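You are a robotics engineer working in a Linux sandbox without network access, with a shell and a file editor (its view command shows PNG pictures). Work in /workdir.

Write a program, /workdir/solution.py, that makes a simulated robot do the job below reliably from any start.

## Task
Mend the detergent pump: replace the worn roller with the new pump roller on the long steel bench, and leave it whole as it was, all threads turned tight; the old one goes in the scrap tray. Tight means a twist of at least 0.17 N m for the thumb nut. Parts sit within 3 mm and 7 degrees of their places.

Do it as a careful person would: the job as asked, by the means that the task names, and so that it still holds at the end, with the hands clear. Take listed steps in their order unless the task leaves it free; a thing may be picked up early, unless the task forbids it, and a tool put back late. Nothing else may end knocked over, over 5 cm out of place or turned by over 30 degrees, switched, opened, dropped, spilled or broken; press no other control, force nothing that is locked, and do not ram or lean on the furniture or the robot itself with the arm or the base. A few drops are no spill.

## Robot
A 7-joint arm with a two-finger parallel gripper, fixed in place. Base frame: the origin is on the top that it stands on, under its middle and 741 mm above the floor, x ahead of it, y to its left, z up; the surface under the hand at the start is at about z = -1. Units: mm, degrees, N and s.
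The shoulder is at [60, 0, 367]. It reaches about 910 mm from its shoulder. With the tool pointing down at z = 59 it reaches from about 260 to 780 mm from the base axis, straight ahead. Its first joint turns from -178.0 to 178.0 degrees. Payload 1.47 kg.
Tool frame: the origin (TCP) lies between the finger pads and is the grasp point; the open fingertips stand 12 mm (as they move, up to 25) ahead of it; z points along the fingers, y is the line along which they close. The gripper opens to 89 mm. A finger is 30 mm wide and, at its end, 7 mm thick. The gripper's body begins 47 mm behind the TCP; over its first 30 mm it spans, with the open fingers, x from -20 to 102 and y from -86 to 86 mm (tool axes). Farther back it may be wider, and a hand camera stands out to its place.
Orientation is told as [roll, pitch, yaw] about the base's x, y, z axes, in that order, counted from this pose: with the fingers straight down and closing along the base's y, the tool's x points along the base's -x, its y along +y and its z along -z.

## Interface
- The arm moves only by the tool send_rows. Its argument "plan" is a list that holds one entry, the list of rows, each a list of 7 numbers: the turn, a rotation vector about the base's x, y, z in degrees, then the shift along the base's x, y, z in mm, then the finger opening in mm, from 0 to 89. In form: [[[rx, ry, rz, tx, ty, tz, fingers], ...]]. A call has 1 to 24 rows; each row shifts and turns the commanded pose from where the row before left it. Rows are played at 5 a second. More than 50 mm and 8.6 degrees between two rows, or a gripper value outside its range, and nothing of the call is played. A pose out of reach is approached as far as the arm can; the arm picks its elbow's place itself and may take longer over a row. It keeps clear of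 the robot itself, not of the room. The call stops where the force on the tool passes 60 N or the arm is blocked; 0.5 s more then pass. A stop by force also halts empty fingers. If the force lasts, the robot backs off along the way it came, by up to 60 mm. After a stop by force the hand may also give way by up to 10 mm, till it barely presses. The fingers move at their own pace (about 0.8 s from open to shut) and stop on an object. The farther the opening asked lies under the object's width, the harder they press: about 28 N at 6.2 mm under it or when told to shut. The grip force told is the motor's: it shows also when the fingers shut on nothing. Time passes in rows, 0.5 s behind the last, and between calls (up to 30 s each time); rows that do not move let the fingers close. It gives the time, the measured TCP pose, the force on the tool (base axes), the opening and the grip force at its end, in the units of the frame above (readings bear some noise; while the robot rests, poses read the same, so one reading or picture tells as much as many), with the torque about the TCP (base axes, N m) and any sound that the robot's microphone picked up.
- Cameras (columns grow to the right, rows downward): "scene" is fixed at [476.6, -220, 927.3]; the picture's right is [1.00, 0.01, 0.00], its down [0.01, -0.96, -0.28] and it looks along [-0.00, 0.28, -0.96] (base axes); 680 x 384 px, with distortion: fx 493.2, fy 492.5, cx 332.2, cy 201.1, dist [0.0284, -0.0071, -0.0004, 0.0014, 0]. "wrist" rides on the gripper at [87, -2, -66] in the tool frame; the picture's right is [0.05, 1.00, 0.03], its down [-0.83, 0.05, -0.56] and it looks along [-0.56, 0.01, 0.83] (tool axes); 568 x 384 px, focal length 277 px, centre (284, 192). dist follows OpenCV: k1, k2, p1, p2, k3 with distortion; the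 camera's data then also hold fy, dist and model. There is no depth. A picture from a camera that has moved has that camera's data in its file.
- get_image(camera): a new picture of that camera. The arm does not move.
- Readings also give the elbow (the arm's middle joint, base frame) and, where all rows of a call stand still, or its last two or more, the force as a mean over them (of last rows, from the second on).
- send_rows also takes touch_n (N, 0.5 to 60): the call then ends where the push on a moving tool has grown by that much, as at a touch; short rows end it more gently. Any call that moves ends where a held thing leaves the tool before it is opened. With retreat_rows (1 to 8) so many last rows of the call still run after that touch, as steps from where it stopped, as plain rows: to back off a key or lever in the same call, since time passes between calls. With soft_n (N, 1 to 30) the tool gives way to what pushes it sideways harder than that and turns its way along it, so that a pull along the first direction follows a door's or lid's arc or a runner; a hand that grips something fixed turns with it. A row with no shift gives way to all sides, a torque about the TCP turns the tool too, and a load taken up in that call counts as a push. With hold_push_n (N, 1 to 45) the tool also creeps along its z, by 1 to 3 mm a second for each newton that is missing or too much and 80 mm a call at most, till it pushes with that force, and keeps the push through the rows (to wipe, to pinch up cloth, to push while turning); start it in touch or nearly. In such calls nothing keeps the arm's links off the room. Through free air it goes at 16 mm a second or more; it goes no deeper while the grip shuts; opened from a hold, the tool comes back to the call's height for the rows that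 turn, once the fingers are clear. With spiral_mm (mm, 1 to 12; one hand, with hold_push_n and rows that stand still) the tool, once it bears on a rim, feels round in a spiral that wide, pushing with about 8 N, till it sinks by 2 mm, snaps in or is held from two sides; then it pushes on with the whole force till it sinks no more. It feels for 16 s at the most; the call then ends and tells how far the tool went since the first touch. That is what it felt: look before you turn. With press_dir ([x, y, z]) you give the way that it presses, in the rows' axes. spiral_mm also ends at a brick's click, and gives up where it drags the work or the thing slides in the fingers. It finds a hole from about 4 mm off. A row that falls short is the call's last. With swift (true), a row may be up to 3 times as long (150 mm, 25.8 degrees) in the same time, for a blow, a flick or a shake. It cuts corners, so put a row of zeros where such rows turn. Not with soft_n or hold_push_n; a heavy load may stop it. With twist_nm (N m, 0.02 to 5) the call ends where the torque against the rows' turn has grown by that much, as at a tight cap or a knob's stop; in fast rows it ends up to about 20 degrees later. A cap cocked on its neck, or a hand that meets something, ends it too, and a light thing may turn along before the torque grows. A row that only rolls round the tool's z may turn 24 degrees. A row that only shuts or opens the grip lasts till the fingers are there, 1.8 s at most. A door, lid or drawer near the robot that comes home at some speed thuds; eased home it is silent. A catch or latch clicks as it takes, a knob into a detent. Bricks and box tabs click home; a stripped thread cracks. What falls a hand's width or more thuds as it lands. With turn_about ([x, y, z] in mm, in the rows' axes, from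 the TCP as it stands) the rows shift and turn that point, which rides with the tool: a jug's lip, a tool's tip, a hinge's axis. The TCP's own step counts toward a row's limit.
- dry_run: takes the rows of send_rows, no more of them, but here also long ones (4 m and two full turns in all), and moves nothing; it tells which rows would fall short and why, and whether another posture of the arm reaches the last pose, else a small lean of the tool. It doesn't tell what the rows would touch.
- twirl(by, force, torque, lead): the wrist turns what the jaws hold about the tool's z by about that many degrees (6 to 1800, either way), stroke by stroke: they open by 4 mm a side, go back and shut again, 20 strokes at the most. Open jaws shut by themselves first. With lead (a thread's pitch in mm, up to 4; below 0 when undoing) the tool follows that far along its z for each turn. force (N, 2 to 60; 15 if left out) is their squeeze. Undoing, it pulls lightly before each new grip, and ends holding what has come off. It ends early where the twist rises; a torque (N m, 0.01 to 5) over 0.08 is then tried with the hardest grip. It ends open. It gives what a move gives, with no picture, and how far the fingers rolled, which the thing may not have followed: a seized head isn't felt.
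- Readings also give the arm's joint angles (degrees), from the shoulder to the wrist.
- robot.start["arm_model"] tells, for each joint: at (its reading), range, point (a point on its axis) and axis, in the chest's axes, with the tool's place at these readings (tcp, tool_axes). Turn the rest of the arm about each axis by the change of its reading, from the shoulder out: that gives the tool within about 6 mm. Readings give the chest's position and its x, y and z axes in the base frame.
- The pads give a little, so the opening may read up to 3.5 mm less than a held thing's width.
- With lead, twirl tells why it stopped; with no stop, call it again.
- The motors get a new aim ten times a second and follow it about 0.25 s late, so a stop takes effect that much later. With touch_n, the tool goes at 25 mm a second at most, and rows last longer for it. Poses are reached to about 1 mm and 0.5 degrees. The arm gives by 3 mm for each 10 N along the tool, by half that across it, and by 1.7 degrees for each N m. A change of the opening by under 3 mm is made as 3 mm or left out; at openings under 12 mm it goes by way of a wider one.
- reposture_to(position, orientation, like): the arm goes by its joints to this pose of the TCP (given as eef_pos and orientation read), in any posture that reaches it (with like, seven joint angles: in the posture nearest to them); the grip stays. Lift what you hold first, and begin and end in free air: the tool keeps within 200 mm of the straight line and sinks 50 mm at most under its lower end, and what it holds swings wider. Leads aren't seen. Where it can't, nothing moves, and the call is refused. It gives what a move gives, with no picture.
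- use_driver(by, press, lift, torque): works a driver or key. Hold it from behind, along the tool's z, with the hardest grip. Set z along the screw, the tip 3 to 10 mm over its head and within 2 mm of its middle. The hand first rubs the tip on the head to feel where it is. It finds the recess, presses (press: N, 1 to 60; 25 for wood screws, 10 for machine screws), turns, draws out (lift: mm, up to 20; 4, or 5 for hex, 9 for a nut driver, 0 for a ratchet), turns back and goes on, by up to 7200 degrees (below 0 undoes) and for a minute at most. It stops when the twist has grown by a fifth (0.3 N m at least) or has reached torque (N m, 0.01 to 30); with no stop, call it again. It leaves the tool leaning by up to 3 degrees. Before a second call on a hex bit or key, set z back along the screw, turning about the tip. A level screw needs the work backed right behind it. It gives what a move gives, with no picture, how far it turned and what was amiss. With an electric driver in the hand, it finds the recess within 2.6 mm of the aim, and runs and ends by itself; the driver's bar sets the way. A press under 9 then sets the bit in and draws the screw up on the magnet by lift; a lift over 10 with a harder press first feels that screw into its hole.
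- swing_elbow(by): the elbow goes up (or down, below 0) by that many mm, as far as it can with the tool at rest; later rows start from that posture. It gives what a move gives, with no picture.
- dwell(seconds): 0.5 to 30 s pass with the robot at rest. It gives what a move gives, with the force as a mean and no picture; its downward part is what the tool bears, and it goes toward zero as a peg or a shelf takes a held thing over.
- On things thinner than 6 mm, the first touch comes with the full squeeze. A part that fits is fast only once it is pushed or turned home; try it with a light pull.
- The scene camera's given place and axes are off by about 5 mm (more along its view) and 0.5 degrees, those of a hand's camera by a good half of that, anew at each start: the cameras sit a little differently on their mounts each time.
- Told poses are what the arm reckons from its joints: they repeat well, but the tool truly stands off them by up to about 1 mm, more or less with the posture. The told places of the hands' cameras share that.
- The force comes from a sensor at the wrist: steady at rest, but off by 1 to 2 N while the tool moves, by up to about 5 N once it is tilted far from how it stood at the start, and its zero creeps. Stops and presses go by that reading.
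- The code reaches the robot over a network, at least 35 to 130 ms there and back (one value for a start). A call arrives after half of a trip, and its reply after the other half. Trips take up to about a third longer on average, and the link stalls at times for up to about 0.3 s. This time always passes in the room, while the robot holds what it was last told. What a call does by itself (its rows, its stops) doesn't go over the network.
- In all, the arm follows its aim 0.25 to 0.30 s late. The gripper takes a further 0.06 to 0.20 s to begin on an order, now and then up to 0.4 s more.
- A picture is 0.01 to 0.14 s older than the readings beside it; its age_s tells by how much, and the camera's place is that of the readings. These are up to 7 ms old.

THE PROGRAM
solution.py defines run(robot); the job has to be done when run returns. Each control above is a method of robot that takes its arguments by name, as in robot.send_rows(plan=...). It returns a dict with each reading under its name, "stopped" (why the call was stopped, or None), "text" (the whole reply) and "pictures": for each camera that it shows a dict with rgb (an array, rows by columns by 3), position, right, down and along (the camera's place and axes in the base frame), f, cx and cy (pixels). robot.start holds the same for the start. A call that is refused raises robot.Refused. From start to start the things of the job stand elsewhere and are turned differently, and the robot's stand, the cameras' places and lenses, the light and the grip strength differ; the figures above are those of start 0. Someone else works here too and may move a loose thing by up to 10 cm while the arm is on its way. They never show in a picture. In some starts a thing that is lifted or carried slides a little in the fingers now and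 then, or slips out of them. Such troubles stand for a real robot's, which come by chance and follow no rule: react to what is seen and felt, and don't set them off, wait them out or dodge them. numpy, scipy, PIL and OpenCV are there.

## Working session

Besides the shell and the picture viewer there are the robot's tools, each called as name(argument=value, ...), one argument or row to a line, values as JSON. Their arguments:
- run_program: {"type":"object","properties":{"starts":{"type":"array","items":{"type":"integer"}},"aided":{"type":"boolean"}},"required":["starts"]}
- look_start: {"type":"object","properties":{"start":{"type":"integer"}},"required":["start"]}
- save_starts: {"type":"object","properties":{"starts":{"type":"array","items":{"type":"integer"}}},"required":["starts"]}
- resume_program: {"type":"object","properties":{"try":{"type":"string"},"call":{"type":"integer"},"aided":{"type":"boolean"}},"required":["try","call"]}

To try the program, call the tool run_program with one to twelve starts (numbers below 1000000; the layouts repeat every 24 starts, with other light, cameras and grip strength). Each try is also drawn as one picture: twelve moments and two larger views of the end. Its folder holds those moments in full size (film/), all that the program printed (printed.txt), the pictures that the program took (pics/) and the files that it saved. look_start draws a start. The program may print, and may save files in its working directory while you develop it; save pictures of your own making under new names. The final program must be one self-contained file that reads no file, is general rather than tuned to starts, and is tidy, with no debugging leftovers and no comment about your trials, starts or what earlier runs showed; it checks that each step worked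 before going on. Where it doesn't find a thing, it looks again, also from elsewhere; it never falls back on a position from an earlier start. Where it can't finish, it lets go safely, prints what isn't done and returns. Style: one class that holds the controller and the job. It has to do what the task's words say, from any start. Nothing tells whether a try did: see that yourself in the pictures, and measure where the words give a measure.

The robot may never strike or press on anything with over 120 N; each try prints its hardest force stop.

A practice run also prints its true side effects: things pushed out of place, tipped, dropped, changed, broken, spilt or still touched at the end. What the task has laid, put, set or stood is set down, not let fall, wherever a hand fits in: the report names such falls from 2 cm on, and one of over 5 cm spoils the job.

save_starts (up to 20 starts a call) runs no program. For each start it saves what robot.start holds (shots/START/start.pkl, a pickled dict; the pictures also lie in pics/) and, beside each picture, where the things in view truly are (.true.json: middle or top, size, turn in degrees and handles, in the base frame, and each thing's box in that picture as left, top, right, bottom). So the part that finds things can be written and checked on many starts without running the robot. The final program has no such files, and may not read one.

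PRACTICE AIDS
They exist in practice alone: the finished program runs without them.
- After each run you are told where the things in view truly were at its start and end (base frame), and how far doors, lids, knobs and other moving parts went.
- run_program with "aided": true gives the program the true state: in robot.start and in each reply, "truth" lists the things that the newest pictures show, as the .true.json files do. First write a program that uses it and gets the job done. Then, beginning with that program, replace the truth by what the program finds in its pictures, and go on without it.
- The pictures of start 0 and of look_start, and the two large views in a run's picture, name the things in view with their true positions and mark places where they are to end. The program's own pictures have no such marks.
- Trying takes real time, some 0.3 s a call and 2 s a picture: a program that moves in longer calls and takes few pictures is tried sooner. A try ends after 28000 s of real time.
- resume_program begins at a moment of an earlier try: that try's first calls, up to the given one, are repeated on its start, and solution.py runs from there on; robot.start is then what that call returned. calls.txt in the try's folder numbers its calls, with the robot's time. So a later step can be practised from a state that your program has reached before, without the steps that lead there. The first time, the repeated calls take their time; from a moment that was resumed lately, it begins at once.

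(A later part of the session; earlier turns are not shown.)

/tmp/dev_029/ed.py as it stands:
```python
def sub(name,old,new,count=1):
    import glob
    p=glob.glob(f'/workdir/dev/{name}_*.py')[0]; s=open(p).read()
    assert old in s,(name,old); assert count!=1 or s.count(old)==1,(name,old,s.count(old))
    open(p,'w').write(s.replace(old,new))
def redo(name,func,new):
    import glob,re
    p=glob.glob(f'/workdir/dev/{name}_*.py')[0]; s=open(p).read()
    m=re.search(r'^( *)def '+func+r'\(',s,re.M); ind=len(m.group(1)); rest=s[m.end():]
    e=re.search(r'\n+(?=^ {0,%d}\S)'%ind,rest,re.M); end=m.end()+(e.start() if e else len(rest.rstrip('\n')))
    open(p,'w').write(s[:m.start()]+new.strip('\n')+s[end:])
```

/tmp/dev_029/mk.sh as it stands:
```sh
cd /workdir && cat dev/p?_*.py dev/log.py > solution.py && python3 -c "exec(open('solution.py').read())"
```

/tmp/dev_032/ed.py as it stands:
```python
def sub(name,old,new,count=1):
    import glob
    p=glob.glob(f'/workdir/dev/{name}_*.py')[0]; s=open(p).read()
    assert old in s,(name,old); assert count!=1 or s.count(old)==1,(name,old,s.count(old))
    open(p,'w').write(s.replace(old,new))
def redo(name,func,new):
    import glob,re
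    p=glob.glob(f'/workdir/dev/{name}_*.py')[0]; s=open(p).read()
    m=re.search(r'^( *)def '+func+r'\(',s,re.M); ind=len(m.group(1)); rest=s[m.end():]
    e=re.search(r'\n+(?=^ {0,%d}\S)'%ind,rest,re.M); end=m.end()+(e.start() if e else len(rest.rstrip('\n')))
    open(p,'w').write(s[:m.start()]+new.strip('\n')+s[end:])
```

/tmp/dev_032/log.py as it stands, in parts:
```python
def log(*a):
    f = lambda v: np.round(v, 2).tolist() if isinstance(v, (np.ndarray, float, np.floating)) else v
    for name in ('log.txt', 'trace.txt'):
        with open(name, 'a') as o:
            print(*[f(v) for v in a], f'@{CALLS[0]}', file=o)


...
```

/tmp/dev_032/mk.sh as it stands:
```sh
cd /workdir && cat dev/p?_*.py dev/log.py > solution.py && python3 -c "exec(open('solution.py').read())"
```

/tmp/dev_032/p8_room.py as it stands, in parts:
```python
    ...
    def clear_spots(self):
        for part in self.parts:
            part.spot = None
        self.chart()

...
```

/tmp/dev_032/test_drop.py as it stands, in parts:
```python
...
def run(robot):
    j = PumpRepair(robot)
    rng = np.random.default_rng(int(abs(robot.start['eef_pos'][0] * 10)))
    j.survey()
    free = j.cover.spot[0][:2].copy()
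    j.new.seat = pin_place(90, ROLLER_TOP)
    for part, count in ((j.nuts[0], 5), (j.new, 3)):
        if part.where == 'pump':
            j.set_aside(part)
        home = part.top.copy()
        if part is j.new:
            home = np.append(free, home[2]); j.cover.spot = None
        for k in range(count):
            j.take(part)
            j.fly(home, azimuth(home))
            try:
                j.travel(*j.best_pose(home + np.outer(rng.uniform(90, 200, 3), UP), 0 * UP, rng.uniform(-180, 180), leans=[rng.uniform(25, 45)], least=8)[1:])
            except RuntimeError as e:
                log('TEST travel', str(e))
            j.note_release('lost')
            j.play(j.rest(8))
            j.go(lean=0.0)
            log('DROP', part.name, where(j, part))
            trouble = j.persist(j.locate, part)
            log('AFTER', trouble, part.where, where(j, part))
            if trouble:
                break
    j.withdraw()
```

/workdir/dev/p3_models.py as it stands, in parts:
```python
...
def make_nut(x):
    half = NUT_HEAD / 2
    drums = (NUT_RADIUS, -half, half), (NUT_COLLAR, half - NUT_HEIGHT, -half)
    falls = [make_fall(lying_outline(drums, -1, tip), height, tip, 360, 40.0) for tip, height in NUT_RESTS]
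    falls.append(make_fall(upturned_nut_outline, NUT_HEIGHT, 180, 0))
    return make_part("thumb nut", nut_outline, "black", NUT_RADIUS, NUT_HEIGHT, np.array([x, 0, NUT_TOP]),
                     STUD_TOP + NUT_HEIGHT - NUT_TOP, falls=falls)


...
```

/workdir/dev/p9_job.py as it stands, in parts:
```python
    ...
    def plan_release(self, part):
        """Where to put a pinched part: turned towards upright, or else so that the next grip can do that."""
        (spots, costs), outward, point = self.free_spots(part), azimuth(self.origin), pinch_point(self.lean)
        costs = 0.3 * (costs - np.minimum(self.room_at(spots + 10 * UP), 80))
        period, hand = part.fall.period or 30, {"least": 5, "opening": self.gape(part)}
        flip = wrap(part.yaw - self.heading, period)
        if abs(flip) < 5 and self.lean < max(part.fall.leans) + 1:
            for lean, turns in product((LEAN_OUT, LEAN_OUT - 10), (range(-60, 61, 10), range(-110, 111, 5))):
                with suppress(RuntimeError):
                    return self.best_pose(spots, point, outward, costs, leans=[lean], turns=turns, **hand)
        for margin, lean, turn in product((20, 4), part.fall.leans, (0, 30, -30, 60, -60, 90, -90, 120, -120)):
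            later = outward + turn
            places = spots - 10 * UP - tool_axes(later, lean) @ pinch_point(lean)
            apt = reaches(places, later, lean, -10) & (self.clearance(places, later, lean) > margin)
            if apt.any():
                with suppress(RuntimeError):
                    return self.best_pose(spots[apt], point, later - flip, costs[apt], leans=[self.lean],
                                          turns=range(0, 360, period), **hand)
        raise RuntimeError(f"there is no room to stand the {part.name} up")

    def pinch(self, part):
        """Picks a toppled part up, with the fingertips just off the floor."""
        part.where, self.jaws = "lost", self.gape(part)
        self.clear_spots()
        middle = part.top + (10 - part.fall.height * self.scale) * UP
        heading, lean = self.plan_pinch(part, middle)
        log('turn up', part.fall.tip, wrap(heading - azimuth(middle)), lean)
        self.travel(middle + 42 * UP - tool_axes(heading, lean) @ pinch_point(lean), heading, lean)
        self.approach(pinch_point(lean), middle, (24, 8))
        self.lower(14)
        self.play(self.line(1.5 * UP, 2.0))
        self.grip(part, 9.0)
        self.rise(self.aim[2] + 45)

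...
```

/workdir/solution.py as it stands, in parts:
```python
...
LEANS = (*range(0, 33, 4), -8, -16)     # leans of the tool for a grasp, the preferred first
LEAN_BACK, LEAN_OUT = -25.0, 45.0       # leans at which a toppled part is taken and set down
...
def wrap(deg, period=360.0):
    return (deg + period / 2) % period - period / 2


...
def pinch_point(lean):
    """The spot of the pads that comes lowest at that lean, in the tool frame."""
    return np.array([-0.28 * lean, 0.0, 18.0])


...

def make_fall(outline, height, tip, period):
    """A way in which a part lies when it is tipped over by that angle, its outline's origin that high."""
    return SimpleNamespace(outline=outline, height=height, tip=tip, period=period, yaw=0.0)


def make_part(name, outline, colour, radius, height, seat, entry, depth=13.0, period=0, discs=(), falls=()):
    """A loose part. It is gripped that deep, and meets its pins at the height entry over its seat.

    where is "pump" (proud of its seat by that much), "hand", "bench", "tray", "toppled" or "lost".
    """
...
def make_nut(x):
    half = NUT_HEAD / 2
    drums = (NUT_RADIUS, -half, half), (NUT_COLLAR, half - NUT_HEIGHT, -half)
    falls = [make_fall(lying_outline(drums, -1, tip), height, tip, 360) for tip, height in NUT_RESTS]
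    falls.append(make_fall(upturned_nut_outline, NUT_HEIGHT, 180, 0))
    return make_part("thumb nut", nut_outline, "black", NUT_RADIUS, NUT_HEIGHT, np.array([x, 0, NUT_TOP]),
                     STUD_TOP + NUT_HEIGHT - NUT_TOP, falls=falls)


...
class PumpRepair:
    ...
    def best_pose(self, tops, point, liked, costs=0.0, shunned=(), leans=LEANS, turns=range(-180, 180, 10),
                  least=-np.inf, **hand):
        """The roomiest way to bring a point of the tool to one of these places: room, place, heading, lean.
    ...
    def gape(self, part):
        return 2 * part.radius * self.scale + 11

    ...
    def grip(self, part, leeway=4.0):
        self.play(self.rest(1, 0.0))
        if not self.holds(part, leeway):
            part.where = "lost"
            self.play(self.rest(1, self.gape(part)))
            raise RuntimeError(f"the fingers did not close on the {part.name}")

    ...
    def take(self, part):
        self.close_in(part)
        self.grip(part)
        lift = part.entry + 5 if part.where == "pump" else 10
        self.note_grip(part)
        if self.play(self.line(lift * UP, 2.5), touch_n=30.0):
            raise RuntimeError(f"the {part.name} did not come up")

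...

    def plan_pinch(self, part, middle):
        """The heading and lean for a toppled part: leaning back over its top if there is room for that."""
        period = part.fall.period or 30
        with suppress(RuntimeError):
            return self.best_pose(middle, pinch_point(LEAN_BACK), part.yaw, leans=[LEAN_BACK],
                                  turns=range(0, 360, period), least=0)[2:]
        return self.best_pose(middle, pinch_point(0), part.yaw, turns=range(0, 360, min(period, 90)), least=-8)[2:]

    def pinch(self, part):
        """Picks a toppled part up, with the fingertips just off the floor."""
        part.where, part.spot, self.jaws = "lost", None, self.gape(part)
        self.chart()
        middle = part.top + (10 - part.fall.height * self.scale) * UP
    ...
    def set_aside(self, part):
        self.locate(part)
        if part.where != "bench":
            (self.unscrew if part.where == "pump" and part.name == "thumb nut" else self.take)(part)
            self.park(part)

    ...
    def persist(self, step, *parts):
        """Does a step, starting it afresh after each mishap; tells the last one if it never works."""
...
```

```bash
cd /workdir && python3 - <<'E'
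exec(open('/workdir/dev/ed.py').read())
redo('p3','make_fall','''
def make_fall(outline, height, tip, period):
    """A way in which a part lies when it is tipped over by that angle, its outline's origin that high.

    leans are the grips from which the hand can turn it back so far that it settles nearer to upright.
    """
    leans = [lean for lean in (LEAN_BACK, -16, -8, 0) if LEAN_OUT - lean >= min(tip, 90) * 2 / 3]
    return SimpleNamespace(outline=outline, height=height, tip=tip, period=period, leans=leans, yaw=0.0)
''')
sub('p3','height, tip, 360, 40.0)','height, tip, 360)')
redo('p9','plan_pinch','''
    def plan_pinch(self, part, middle):
        """The heading and lean for a toppled part: leaning back over its top, else square to it, else askew."""
        period = part.fall.period or 30
        makeshifts = product((4, 0, -4, -8), (min(period, 90), 10), (*LEANS, LEAN_BACK))
        for least, step, lean in (*product([0], [period], part.fall.leans), *makeshifts):
            self.jaws = self.gape(part) + (5 if step == 10 else 0)
            with suppress(RuntimeError):
                return self.best_pose(middle, pinch_point(lean), part.yaw, leans=[lean],
                                      turns=range(0, 360, step), least=least)[2:]
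        raise RuntimeError(f"the hand cannot get to the toppled {part.name}")
''')
sub('p9','''        flip = wrap(part.yaw - self.heading, period)
        if abs(flip) < 5 and self.lean''','''        flip = 90 * round(wrap(part.yaw - self.heading, period) / 90)
        if not flip and self.lean''')
sub('p9','''        part.where, self.jaws = "lost", self.gape(part)
        self.clear_spots()''','''        part.where = "lost"
        self.clear_spots()''')
s=open('dev/test_drop.py').read()
s=s.replace("j.set_aside(part)","j.persist(j.set_aside, part)").replace("            j.take(part)\n","            trouble = j.persist(j.take, part)\n            if trouble:\n                log('TAKE FAILED', trouble); j.persist(j.recover); break\n")
open('dev/test_drop.py','w').write(s)
E
sh dev/mk.sh && cat dev/test_drop.py >> solution.py && python3 -c "exec(open('solution.py').read())"
```

```text
(no output)
```

run_program(
  starts=[69,44,52,66,81,57],
  aided=true,
)

```text
start 69: the program ran to its end; ended at 766 s after 463 calls; force stops 0; side effects: none; picture: runs/034_start69/film.png
truly, at the start (base frame, mm): pump roller middle [136.0, 292.0, 10.0], turned -85.0 degrees; pump roller middle [185.0, 480.0, 55.0], turned 46.0 degrees; pump roller middle [146.0, 490.0, 55.0], turned 46.0 degrees; roller retainer middle [159.0, 478.0, 75.0], turned 46.0 degrees; pump cover middle [163.0, 474.0, 74.0], turned 46.0 degrees; thumb nut middle [122.0, 431.0, 100.0], turned 46.0 degrees; thumb nut middle [204.0, 517.0, 100.0], turned 46.0 degrees; worn roller middle [157.0, 452.0, 55.0], turned 46.0 degrees; scrap tray top [297.0, 551.0, 2.0], turned -104.0 degrees; carbon cartridge middle [290.0, 273.0, 111.0], turned -143.0 degrees; detergent pump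 middle [171.0, 467.0, 48.0], turned 46.0 degrees; tumbler middle [408.0, 387.0, 44.0], turned -148.0 degrees; scrap tray middle [297.0, 551.0, 12.0], turned -104.0 degrees; leaflet middle [6.0, 602.0, 131.0], turned 50.0 degrees; pivot pin middle [-97.0, 365.0, 5.0], turned -37.0 degrees; pizza box left side middle [407.0, 604.0, 0.0], turned to 0.0 degrees (shut 90.0, open 0.0)
truly, at the end (base frame, mm): pump roller middle [290.0, 394.0, 10.0], turned -29.0 degrees; pump roller middle [185.0, 480.0, 55.0], turned 46.0 degrees; pump roller middle [146.0, 490.0, 55.0], turned 46.0 degrees; roller retainer middle [158.0, 478.0, 75.0], turned 46.0 degrees; pump cover middle [163.0, 474.0, 74.0], turned 46.0 degrees; thumb nut middle [122.0, 431.0, 100.0], turned 46.0 degrees; worn roller middle [157.0, 452.0, 55.0], turned 46.0 degrees; scrap tray top [298.0, 557.0, 2.0], turned -101.0 degrees; carbon cartridge middle [290.0, 273.0, 111.0], turned -143.0 degrees; tumbler middle [408.0, 387.0, 44.0], turned -148.0 degrees; detergent pump middle [170.0, 467.0, 48.0], turned 46.0 degrees; scrap tray middle [298.0, 557.0, 12.0], turned -101.0 degrees; pizza box left side middle [407.0, 604.0, 0.0], turned to 0.0 degrees (shut 90.0, open 0.0); pizza box left front ear middle [490.0, 532.0, 0.0], turned to 0.0 degrees (shut 90.0, open 0.0); leaflet middle [6.0, 602.0, 131.0], turned 50.0 degrees; pizza box left back ear middle [327.0, 675.0, 0.0], turned to 0.0 degrees (shut 90.0, open 0.0)
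truly, parts that move: pizza box left side turns from 90 (shut) to 0 (open) degrees: 0 at the start, 0 to 0 on the way, 0 at the end; pizza box left back ear turns from 90 (shut) to 0 (open) degrees: 0 at the start, 0 to 0 on the way, 0 at the end; pizza box left front ear turns from 90 (shut) to 0 (open) degrees: 0 at the start, 0 to 0 on the way, 0 at the end; pizza box left lid wing turns from 90 (shut) to 0 (open) degrees: 0 at the start, 0 to 0 on the way, 0 at the end; pizza box back wall turns from 90 (shut) to 0 (open) degrees: -0 at the start, -0 to -0 on the way, -0 at the end; pizza box front wall turns from 90 (shut) to 0 (open) degrees: -0 at the start, -0 to -0 on the way, -0 at the end; pizza box wall top turns from 90 (shut) to 0 (open) degrees: 0 at the start, 0 to 0 on the way, 0 at the end; pizza box inner wall turns from 90 (shut) to 0 (open) degrees: 0 at the start, 0 to 0 on the way, 0 at the end

start 44: the program ran to its end; ended at 489 s after 270 calls; force stops 0; side effects: none; picture: runs/034_start44/film.png
truly, at the start (base frame, mm): pump roller middle [242.0, 221.0, 51.0], turned 14.0 degrees; pump roller middle [412.0, 357.0, 6.0], turned 123.0 degrees; pump roller middle [253.0, 258.0, 51.0], turned 15.0 degrees; roller retainer middle [257.0, 242.0, 70.0], turned 15.0 degrees; pump cover middle [258.0, 237.0, 69.0], turned 15.0 degrees; thumb nut middle [202.0, 222.0, 96.0], turned 162.0 degrees; thumb nut middle [314.0, 251.0, 95.0], turned 15.0 degrees; worn roller middle [280.0, 231.0, 51.0], turned 15.0 degrees; scrap tray top [426.0, 187.0, -1.0], turned 28.0 degrees; draw lever middle [-62.0, 392.0, 27.0], turned 23.0 degrees; draw lever middle [-45.0, 320.0, 27.0], turned 9.0 degrees; leaflet middle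 [235.0, 475.0, 127.0], turned 11.0 degrees; draw lever middle [-23.0, 257.0, 27.0], turned 3.0 degrees; pivot pin middle [48.0, 289.0, 2.0], turned -44.0 degrees; ice cream tap middle [-192.0, 293.0, 63.0], turned 5.0 degrees; leaflet middle [-233.0, 525.0, 127.0], turned 11.0 degrees
truly, at the end (base frame, mm): pump roller middle [243.0, 221.0, 51.0], turned 15.0 degrees; pump roller middle [127.0, 105.0, 4.0], turned -97.0 degrees; pump roller middle [253.0, 259.0, 51.0], turned 15.0 degrees; roller retainer middle [257.0, 243.0, 70.0], turned 15.0 degrees; pump cover middle [259.0, 237.0, 69.0], turned 15.0 degrees; thumb nut middle [203.0, 222.0, 96.0], turned 162.0 degrees; thumb nut middle [288.0, 167.0, 4.0], turned -7.0 degrees; worn roller middle [280.0, 231.0, 51.0], turned 15.0 degrees; scrap tray top [426.0, 187.0, -1.0], turned 28.0 degrees; carbon cartridge middle [483.0, 26.0, 108.0], turned 118.0 degrees; tumbler middle [307.0, -17.0, 41.0], turned -98.0 degrees; scrap tray middle [426.0, 187.0, 9.0], turned 28.0 degrees; detergent pump middle [261.0, 227.0, 44.0], turned 15.0 degrees; pizza box left front ear middle [579.0, 85.0, -4.0], turned to 0.0 degrees (shut 90.0, open 0.0)
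truly, parts that move: pizza box left side turns from 90 (shut) to 0 (open) degrees: 0 at the start, 0 to 0 on the way, 0 at the end; pizza box left front ear turns from 90 (shut) to 0 (open) degrees: 0 at the start, 0 to 0 on the way, 0 at the end; pizza box left back ear turns from 90 (shut) to 0 (open) degrees: 0 at the start, 0 to 0 on the way, 0 at the end; pizza box left lid wing turns from 90 (shut) to 0 (open) degrees: 0 at the start, 0 to 0 on the way, 0 at the end; pizza box front wall turns from 90 (shut) to 0 (open) degrees: -0 at the start, -0 to -0 on the way, -0 at the end; pizza box wall top turns from 90 (shut) to 0 (open) degrees: 0 at the start, 0 to 0 on the way, 0 at the end; pizza box inner wall turns from 90 (shut) to 0 (open) degrees: 0 at the start, 0 to 0 on the way, 0 at the end; pizza box back wall turns from 90 (shut) to 0 (open) degrees: -0 at the start, -0 to -0 on the way, -0 at the end

start 52: the program ran to its end; ended at 1018 s after 427 calls; force stops 0; side effects: none; picture: runs/034_start52/film.png
truly, at the start (base frame, mm): pump roller middle [107.0, 446.0, 49.0], turned 73.0 degrees; pump roller middle [54.0, 285.0, 4.0], turned 69.0 degrees; pump roller middle [80.0, 474.0, 49.0], turned 73.0 degrees; roller retainer middle [96.0, 470.0, 68.0], turned 73.0 degrees; pump cover middle [102.0, 468.0, 67.0], turned 73.0 degrees; thumb nut middle [85.0, 413.0, 92.0], turned 73.0 degrees; thumb nut middle [118.0, 523.0, 94.0], turned -76.0 degrees; worn roller middle [118.0, 483.0, 49.0], turned 73.0 degrees; scrap tray top [147.0, 603.0, -3.0], turned -127.0 degrees; leaflet middle [-98.0, 595.0, 125.0], turned 56.0 degrees; detergent pump middle [111.0, 465.0, 41.0], turned 73.0 degrees; pivot pin middle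 [-131.0, 328.0, 0.0], turned -34.0 degrees; carbon cartridge middle [257.0, 388.0, 106.0], turned -75.0 degrees; draw lever middle [-114.0, 234.0, 25.0], turned 47.0 degrees; draw lever middle [-188.0, 280.0, 25.0], turned 64.0 degrees; scrap tray middle [147.0, 603.0, 7.0], turned -127.0 degrees
truly, at the end (base frame, mm): 
truly, parts that move: pizza box left back ear turns from 90 (shut) to 0 (open) degrees: 0 at the start, 0 to 0 on the way, 0 at the end; pizza box left side turns from 90 (shut) to 0 (open) degrees: 0 at the start, 0 to 0 on the way, 0 at the end; pizza box left front ear turns from 90 (shut) to 0 (open) degrees: 0 at the start, 0 to 0 on the way, 0 at the end; pizza box left lid wing turns from 90 (shut) to 0 (open) degrees: 0 at the start, 0 to 0 on the way, 0 at the end; pizza box front wall turns from 90 (shut) to 0 (open) degrees: -0 at the start, -0 to -0 on the way, -0 at the end; pizza box wall top turns from 90 (shut) to 0 (open) degrees: 0 at the start, 0 to 0 on the way, 0 at the end; pizza box inner wall turns from 90 (shut) to 0 (open) degrees: 0 at the start, 0 to 0 on the way, 0 at the end; pizza box back wall turns from 90 (shut) to 0 (open) degrees: -0 at the start, -0 to -0 on the way, -0 at the end

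start 66: the program ran to its end; ended at 575 s after 355 calls; force stops 0; side effects: dose roller0 was dropped, not set down; picture: runs/034_start66/film.png
truly, at the start (base frame, mm): pump roller middle [479.0, -375.0, 52.0], turned -65.0 degrees; pump roller middle [496.0, -412.0, 52.0], turned -65.0 degrees; pump roller middle [360.0, -308.0, 4.0], turned -121.0 degrees; roller retainer middle [504.0, -386.0, 72.0], turned -65.0 degrees; pump cover middle [498.0, -389.0, 71.0], turned -65.0 degrees; thumb nut middle [473.0, -333.0, 100.0], turned 163.0 degrees; thumb nut middle [524.0, -445.0, 100.0], turned 177.0 degrees; worn roller middle [520.0, -379.0, 52.0], turned -65.0 degrees; scrap tray top [593.0, -536.0, -4.0], turned 179.0 degrees; soda crystals tub middle [183.0, -376.0, 48.0], turned 60.0 degrees; kitchen roll middle [390.0, -623.0, 107.0], turned 15.0 degrees; draw lever middle [345.0, -171.0, 24.0], turned -38.0 degrees; detergent pump middle [488.0, -393.0, 44.0], turned -65.0 degrees; pivot pin middle [441.0, -154.0, -2.0], turned -138.0 degrees; drip tray middle [196.0, -103.0, 2.0], turned -37.0 degrees; draw lever middle [433.0, -103.0, 24.0], turned -65.0 degrees
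truly, at the end (base frame, mm): pump roller middle [496.0, -412.0, 52.0], turned -65.0 degrees; pump roller middle [424.0, -476.0, 4.0], turned 40.0 degrees; roller retainer middle [504.0, -386.0, 72.0], turned -65.0 degrees; pump cover middle [499.0, -389.0, 71.0], turned -65.0 degrees; thumb nut middle [593.0, -403.0, 5.0], turned 143.0 degrees; scrap tray top [593.0, -536.0, -4.0], turned 179.0 degrees; kitchen roll middle [390.0, -623.0, 107.0], turned 15.0 degrees; detergent pump middle [488.0, -393.0, 44.0], turned -65.0 degrees; soda crystals tub middle [183.0, -376.0, 48.0], turned 60.0 degrees; scrap tray middle [593.0, -536.0, 6.0], turned 179.0 degrees; pizza box left side middle [563.0, -679.0, -6.0], turned to 0.0 degrees (shut 90.0, open 0.0); pizza box left front ear middle [474.0, -743.0, -6.0], turned to 0.0 degrees (shut 90.0, open 0.0)
truly, parts that move: pizza box left back ear turns from 90 (shut) to 0 (open) degrees: 0 at the start, 0 to 0 on the way, 0 at the end; pizza box left side turns from 90 (shut) to 0 (open) degrees: 0 at the start, 0 to 0 on the way, 0 at the end; pizza box left lid wing turns from 90 (shut) to 0 (open) degrees: 0 at the start, 0 to 0 on the way, 0 at the end; pizza box left front ear turns from 90 (shut) to 0 (open) degrees: 0 at the start, 0 to 0 on the way, 0 at the end; pizza box back wall turns from 90 (shut) to 0 (open) degrees: -0 at the start, -0 to -0 on the way, -0 at the end

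start 81: the program ran to its end; ended at 1620 s after 892 calls; force stops 0; side effects: dose roller0 on the floor; picture: runs/034_start81/film.png
truly, at the start (base frame, mm): pump roller middle [112.0, 618.0, 58.0], turned 56.0 degrees; pump roller middle [61.0, 716.0, 11.0], turned 156.0 degrees; pump roller middle [93.0, 655.0, 58.0], turned 56.0 degrees; roller retainer middle [108.0, 645.0, 79.0], turned 57.0 degrees; pump cover middle [113.0, 642.0, 78.0], turned 57.0 degrees; thumb nut middle [79.0, 590.0, 105.0], turned 57.0 degrees; thumb nut middle [147.0, 693.0, 107.0], turned 169.0 degrees; worn roller middle [135.0, 652.0, 58.0], turned 57.0 degrees; scrap tray top [234.0, 766.0, 3.0], turned 69.0 degrees; pivot pin middle [-90.0, 495.0, 5.0], turned -31.0 degrees; draw lever middle [-40.0, 396.0, 31.0], turned 55.0 degrees; leaflet middle [-69.0, 763.0, 131.0], turned 59.0 degrees; detergent pump middle [122.0, 636.0, 51.0], turned 56.0 degrees; draw lever middle [-139.0, 468.0, 31.0], turned 68.0 degrees; draw lever middle [-213.0, 500.0, 31.0], turned 54.0 degrees; ice cream tap middle [-234.0, 319.0, 68.0], turned 79.0 degrees
truly, at the end (base frame, mm): pump roller middle [112.0, 618.0, 58.0], turned 56.0 degrees; pump roller middle [93.0, 655.0, 58.0], turned 56.0 degrees; roller retainer middle [108.0, 645.0, 79.0], turned 56.0 degrees; pump cover middle [113.0, 642.0, 78.0], turned 56.0 degrees; thumb nut middle [79.0, 590.0, 105.0], turned 56.0 degrees; thumb nut middle [242.0, 554.0, 9.0], turned 100.0 degrees; worn roller middle [135.0, 652.0, 58.0], turned 56.0 degrees; scrap tray top [234.0, 766.0, 3.0], turned 69.0 degrees; leaflet middle [-69.0, 763.0, 131.0], turned 59.0 degrees; detergent pump middle [122.0, 636.0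, 51.0], turned 56.0 degrees; pivot pin middle [-90.0, 495.0, 5.0], turned -31.0 degrees; draw lever middle [-139.0, 468.0, 31.0], turned 68.0 degrees; draw lever middle [-40.0, 396.0, 31.0], turned 55.0 degrees; scrap tray middle [234.0, 766.0, 13.0], turned 69.0 degrees
truly, parts that move: pizza box left back ear turns from 90 (shut) to 0 (open) degrees: 0 at the start, 0 to 0 on the way, 0 at the end; pizza box left side turns from 90 (shut) to 0 (open) degrees: 0 at the start, 0 to 0 on the way, 0 at the end; pizza box left lid wing turns from 90 (shut) to 0 (open) degrees: 0 at the start, 0 to 0 on the way, 0 at the end; pizza box left front ear turns from 90 (shut) to 0 (open) degrees: 0 at the start, 0 to 0 on the way, 0 at the end; pizza box lid turns from 90 (shut) to 0 (open) degrees: 0 at the start, 0 to 0 on the way, 0 at the end; pizza box front wall turns from 90 (shut) to 0 (open) degrees: -0 at the start, -0 to -0 on the way, -0 at the end; pizza box wall top turns from 90 (shut) to 0 (open) degrees: 0 at the start, 0 to 0 on the way, 0 at the end; pizza box inner wall turns from 90 (shut) to 0 (open) degrees: 0 at the start, 0 to 0 on the way, 0 at the end

start 57: the program ran to its end; ended at 586 s after 368 calls; force stops 0; side effects: none; picture: runs/034_start57/film.png
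truly, at the start (base frame, mm): pump roller middle [112.0, 618.0, 58.0], turned 56.0 degrees; pump roller middle [61.0, 716.0, 11.0], turned 156.0 degrees; pump roller middle [93.0, 655.0, 58.0], turned 56.0 degrees; roller retainer middle [108.0, 645.0, 79.0], turned 56.0 degrees; pump cover middle [113.0, 642.0, 78.0], turned 56.0 degrees; thumb nut middle [79.0, 590.0, 105.0], turned 56.0 degrees; thumb nut middle [147.0, 693.0, 107.0], turned 169.0 degrees; worn roller middle [135.0, 652.0, 58.0], turned 57.0 degrees; scrap tray top [234.0, 766.0, 3.0], turned 69.0 degrees; draw lever middle [-40.0, 396.0, 31.0], turned 55.0 degrees; drip tray middle [-24.0, 242.0, 9.0], turned 102.0 degrees; pivot pin middle [-90.0, 495.0, 5.0], turned -31.0 degrees; draw lever middle [-139.0, 468.0, 31.0], turned 68.0 degrees; detergent pump middle [122.0, 636.0, 51.0], turned 56.0 degrees; ice cream tap middle [-234.0, 319.0, 68.0], turned 79.0 degrees; draw lever middle [-213.0, 500.0, 31.0], turned 54.0 degrees
truly, at the end (base frame, mm): pump roller middle [112.0, 618.0, 58.0], turned 56.0 degrees; pump roller middle [239.0, 549.0, 11.0], turned 22.0 degrees; pump roller middle [94.0, 655.0, 58.0], turned 56.0 degrees; roller retainer middle [109.0, 645.0, 79.0], turned 56.0 degrees; pump cover middle [114.0, 641.0, 78.0], turned 56.0 degrees; thumb nut middle [79.0, 590.0, 105.0], turned 56.0 degrees; thumb nut middle [193.0, 701.0, 11.0], turned 126.0 degrees; worn roller middle [135.0, 652.0, 58.0], turned 56.0 degrees; scrap tray top [234.0, 766.0, 3.0], turned 69.0 degrees; detergent pump middle [123.0, 635.0, 51.0], turned 56.0 degrees; scrap tray middle [234.0, 766.0, 13.0], turned 69.0 degrees; pizza box left side middle [357.0, 812.0, 0.0], turned to 0.0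 degrees (shut 90.0, open 0.0); pizza box left front ear middle [451.0, 756.0, 0.0], turned to 0.0 degrees (shut 90.0, open 0.0); leaflet middle [-69.0, 763.0, 131.0], turned 59.0 degrees; pivot pin middle [-90.0, 495.0, 5.0], turned -31.0 degrees
truly, parts that move: pizza box left back ear turns from 90 (shut) to 0 (open) degrees: 0 at the start, 0 to 0 on the way, 0 at the end; pizza box left side turns from 90 (shut) to 0 (open) degrees: 0 at the start, 0 to 0 on the way, 0 at the end; pizza box left lid wing turns from 90 (shut) to 0 (open) degrees: 0 at the start, 0 to 0 on the way, 0 at the end; pizza box back wall turns from 90 (shut) to 0 (open) degrees: -0 at the start, -0 to -0 on the way, -0 at the end; pizza box lid turns from 90 (shut) to 0 (open) degrees: 0 at the start, 0 to 0 on the way, 0 at the end; pizza box left front ear turns from 90 (shut) to 0 (open) degrees: 0 at the start, 0 to 0 on the way, 0 at the end; pizza box inner wall turns from 90 (shut) to 0 (open) degrees: 0 at the start, 0 to 0 on the way, 0 at the end; pizza box wall top turns from 90 (shut) to 0 (open) degrees: 0 at the start, 0 to 0 on the way, 0 at the end
```

```bash
cd /workdir && cp /tmp/solution_029.py solution.py; for s in 69 44 52 66 81 57; do echo == $s; grep "^DROP\|^AFTER\|^MISHAP\|^turn up\|^release\|^TAKE" runs/034_start$s/log.txt | sed 's/, ((-[0-9]*, 0, 1\?[09][0-9]), 0, -\?[0-9]*)//; s/((-[0-9]*, 0, 1\?[09][0-9]), 0, -\?[0-9]*), //; s/^release \[.*\]/  rel/' | cut -c1-105 | tr '\n' '|' | sed 's/|  rel/ >/g; s/|turn up/ ;/g' | tr '|' '\n'; done
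```

```text
== 69
DROP thumb nut [((-82, -126, 9), 0, -10)] @136
AFTER None bench [((-82, -126, 9), 0, -10)] @145
DROP thumb nut [((-89, 10, 12), 90, -152)] @169
MISHAP locate the hand cannot get to the toppled thumb nut [96.6, 351.9, 335.5] 35.6 @177
MISHAP locate the hand cannot get to the toppled thumb nut [91.2, 417.1, 335.7] 40.3 @187
MISHAP locate the hand cannot get to the toppled thumb nut [90.3, 416.8, 335.9] 40.3 @197
MISHAP locate the hand cannot get to the toppled thumb nut [90.7, 417.0, 336.3] 40.3 @207
AFTER the hand cannot get to the toppled thumb nut lost [((-89, 10, 12), 90, -152)] @209
DROP new roller [((-21, -129, 9), 90, 36), ((0, 22, 56), 0, 0)] @230 ; 90 20.1 0 @237 > 67.18 0.02 @245 ; 90 -28.0 -25.0 @259 > -21.52 45.0 @267
AFTER None bench [((0, 22, 56), 0, 0), ((31, -146, 11), 0, 98)] @284
DROP new roller [((0, 22, 56), 0, 0), ((97, -94, 9), 90, -62)] @305 ; 90 54.73 0 @315
MISHAP locate the fingers did not close on the new roller [297.9, 479.3, 23.8] 29.9 @323 ; 90 -84.21 16 @334 > -68.75 15.92 @342 ; 90 22.6 -25.0 @356 > -21.52 45.0 @364
AFTER None bench [] @382
DROP new roller [((-18, -108, 9), 90, -127), ((0, 22, 56), 0, 0)] @403 ; 90 -60.95 0 @414 > 21.25 0.04 @422 ; 90 18.38 -25.0 @436 > -21.52 45.0 @444
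AFTER None bench [((0, 22, 56), 0, 0), ((30, -147, 11), 180, -75)] @462
== 44
DROP thumb nut [((-56, -1, 100), 0, 148), ((11, -75, 8), 180, -21)] @132 ; 180 -106.41 -8 @139
MISHAP locate something is in the way [287.2, 167.1, 58.3] 39.6 @144 ; 180 -106.44 -8 @155
MISHAP locate something is in the way [287.1, 166.8, 58.1] 39.6 @160 ; 180 -106.41 -8 @171
MISHAP locate something is in the way [287.5, 167.4, 58.1] 39.6 @176 ; 180 -106.41 -8 @187
MISHAP locate something is in the way [287.5, 166.8, 58.3] 39.6 @192
AFTER something is in the way lost [((11, -75, 8), 180, -21)] @194
DROP new roller [((-159, -95, 8), 90, -111), ((0, 22, 55), 0, 1)] @216
MISHAP locate the hand cannot get to the toppled new roller [378.6, 71.0, 334.1] 29.5 @223
MISHAP locate the hand cannot get to the toppled new roller [200.7, 230.7, 334.4] 34.7 @237
MISHAP locate the hand cannot get to the toppled new roller [202.2, 229.8, 334.1] 34.7 @250
MISHAP locate the hand cannot get to the toppled new roller [328.4, -25.5, 334.9] 34.7 @267
AFTER the hand cannot get to the toppled new roller lost [((-159, -95, 8), 90, -111), ((0, 22, 55), 0, 1)
== 52
DROP thumb nut [((-131, 17, 7), 0, -63)] @131
AFTER None bench [((-131, 17, 7), 0, -63)] @140
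DROP thumb nut [((116, -363, 10), 90, 140)] @161
MISHAP locate the thumb nut was not found [27.0, 269.8, 334.5] 34.7 @183
MISHAP locate the thumb nut was not found [11.0, 400.4, 335.2] 34.7 @208
MISHAP locate the thumb nut was not found [11.2, 400.6, 335.0] 34.7 @234
MISHAP locate the thumb nut was not found [10.1, 401.1, 333.7] 34.7 @260
AFTER the thumb nut was not found lost [((116, -363, 10), 90, 140)] @262
DROP new roller [((0, 21, 54), 0, 0), ((32, -180, 7), 90, 106)] @283 ; 90 22.68 -25.0 @290 > 66.44 45.0 @298
AFTER None bench [((-132, -129, 9), 180, 78), ((0, 21, 54), 0, 0)] @315
DROP new roller [((0, 21, 54), 0, 0), ((7, -306, 7), 90, -24)] @336 ; 90 -90.88 -25.0 @343 > 66.44 45.0 @351
AFTER None bench [((-131, -129, 9), 180, -161), ((0, 21, 54), 0, 0)] @369
DROP new roller [((0, 21, 54), 0, 0), ((59, -256, 7), 90, -3)] @390 ; 90 -77.02 -25.0 @400 > 66.44 45.0 @408
AFTER None bench [] @426
== 66
DROP thumb nut [((52, 80, 12), 90, -152)] @132 ; 90.0 50.46 0 @139
MISHAP locate something is in the way [590.8, -406.7, 60.1] 41.7 @144 ; 90.0 49.66 0 @155
MISHAP locate something is in the way [590.5, -406.6, 59.9] 41.7 @160 ; 90.0 50.39 0 @171
MISHAP locate something is in the way [591.2, -406.8, 59.5] 41.7 @176 ; 90.0 50.5 0 @187
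MISHAP locate something is in the way [590.8, -406.8, 60.1] 41.7 @192
AFTER something is in the way lost [((52, 80, 12), 90, -152)] @194
DROP new roller [((108, -77, 9), 90, -76)] @216 ; 90 1.31 0 @223 > 14.0 -0.01 @231 ; 90 5.33 -25.0 @245 > 75.61 45.0 @253
AFTER None bench [((14, -166, 11), 0, 70)] @269
DROP new roller [((91, -150, 9), 90, -97)] @290 ; 90 130.87 -16 @297 > 75.61 45.0 @307
AFTER None bench [((19, -168, 11), 180, -125)] @324
DROP new roller [((48, -103, 11), 180, 105)] @345
AFTER None bench [((48, -103, 11), 180, 105)] @354
== 81
MISHAP set_aside a move was stopped in row 21: the held thing left the tool; the commanded pose is now th ; 58.0 34.68 -16 @118 > 105.2 -16.02 @126 ; 180 -70.04 -25.0 @144 > 13.14 45.0 @152 ; 58.0 20.85 -25.0 @167 > 13.14 45.0 @175
DROP thumb nut [((-149, -169, 9), 180, 50)] @210 ; 58.0 42.61 0 @217 > 13.64 45.0 @225
AFTER None bench [] @241 ; 180 -71.51 -25.0 @245 > 13.14 45.0 @253 ; 90.0 29.72 0 @267 > 14.65 -0.03 @275 ; 90.0 13.58 -25.0 @289 > 13.14 45.0 @297
DROP thumb nut [((-39, -171, 12), 90, -150)] @332 ; 90.0 102.86 0 @339 > 14.65 -0.03 @347 ; 90.0 12.15 -25.0 @361 > 13.14 45.0 @369
AFTER None bench [((-1, -154, 9), 0, 165)] @385
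DROP thumb nut [] @406 ; 180 -134.13 -25.0 @413 > 13.14 45.0 @422 ; 90.0 11.25 -25.0 @436 > 13.14 45.0 @444
AFTER None bench [((-1, -157, 9), 0, 24)] @460
DROP thumb nut [((-23, -163, 11), 58, 68)] @481 ; 58.0 136.63 0 @488 > 105.2 -0.02 @496 ; 58.0 124.75 -25.0 @510 > 13.14 45.0 @518
AFTER None bench [((4, -152, 9), 0, -99)] @535
DROP thumb nut [((-48, -197, 9), 180, -101)] @556 ; 58.0 65.75 -16 @563 > 13.14 45.0 @571 ; 90.0 9.74 -25.0 @587 > 13.14 45.0 @595 ; 58.0 34.26 -8 @609 > 13.14 45.0 @617 ; 90.0 -78.35 0 @631 > 105.2 0.01 @639 ; 90.0 14.79 -16 @653 > 13.14 45.0 @661
MISHAP locate the thumb nut could not be stood up [240.1, 560.4, 335.0] 35.9 @675
AFTER None bench [((-1, -155, 9), 0, 44)] @681
MISHAP take something is in the way [64.0, 713.6, 61.0] 31.3 @687
DROP new roller [((-67, -101, 9), 90, -102), ((0, 24, 58), 0, 0)] @713 ; 90 -126.11 0 @723 > 110.71 0.04 @731 ; 90 24.66 -25.0 @746 > 15.56 45.0 @754
AFTER None bench [((88, -156, 11), 0, 172)] @770
DROP new roller [((-301, -643, -730), 90, -47), ((0, 24, 58), 0, 0)] @791
MISHAP locate the new roller was not found [201.5, 517.0, 334.6] 30.9 @814
MISHAP locate the new roller was not found [15.8, 572.2, 335.0] 30.9 @839
MISHAP locate the new roller was not found [16.1, 571.8, 334.5] 30.9 @864
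MISHAP locate the new roller was not found [16.1, 572.3, 334.6] 30.9 @889
AFTER the new roller was not found lost [((0, 24, 58), 0, 0)] @891
== 57
DROP thumb nut [((93, -32, 11), 58, 69)] @134
MISHAP locate the hand cannot get to the toppled thumb nut [290.1, 625.2, 335.1] 36.5 @144
MISHAP locate the hand cannot get to the toppled thumb nut [182.2, 655.2, 334.8] 41.3 @154
MISHAP locate the hand cannot get to the toppled thumb nut [183.2, 654.9, 334.9] 41.6 @164
MISHAP locate the hand cannot get to the toppled thumb nut [182.9, 654.8, 334.9] 41.3 @174
AFTER the hand cannot get to the toppled thumb nut lost [((-62, 1, 105), 0, -1), ((93, -32, 11), 58, 69)]
MISHAP take something is in the way [62.6, 716.1, 53.3] 30.4 @183
MISHAP take something is in the way [55.8, 716.2, 61.1] 30.4 @194
DROP new roller [((-19, -224, 9), 90, -118), ((0, 24, 58), 0, -1)] @223 ; 90 -36.16 -25.0 @235 > 13.15 45.0 @243
AFTER None bench [((0, 24, 58), 0, -1), ((3, -152, 11), 0, -17)] @258
DROP new roller [((-30, -144, 11), 180, -71), ((0, 24, 58), 0, -1)] @279
AFTER None bench [((-30, -144, 11), 180, -71), ((0, 24, 58), 0, -1)] @288
DROP new roller [((0, 24, 58), 0, -1), ((137, -259, 9), 90, -101)] @309 ; 90 -17.55 4 @322 > 14.66 4.0 @330 ; 90 15.64 -25.0 @344 > 13.15 45.0 @352
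AFTER None bench [((-8, -155, 11), 180, -35), ((0, 24, 58), 0, -1)] @367
```

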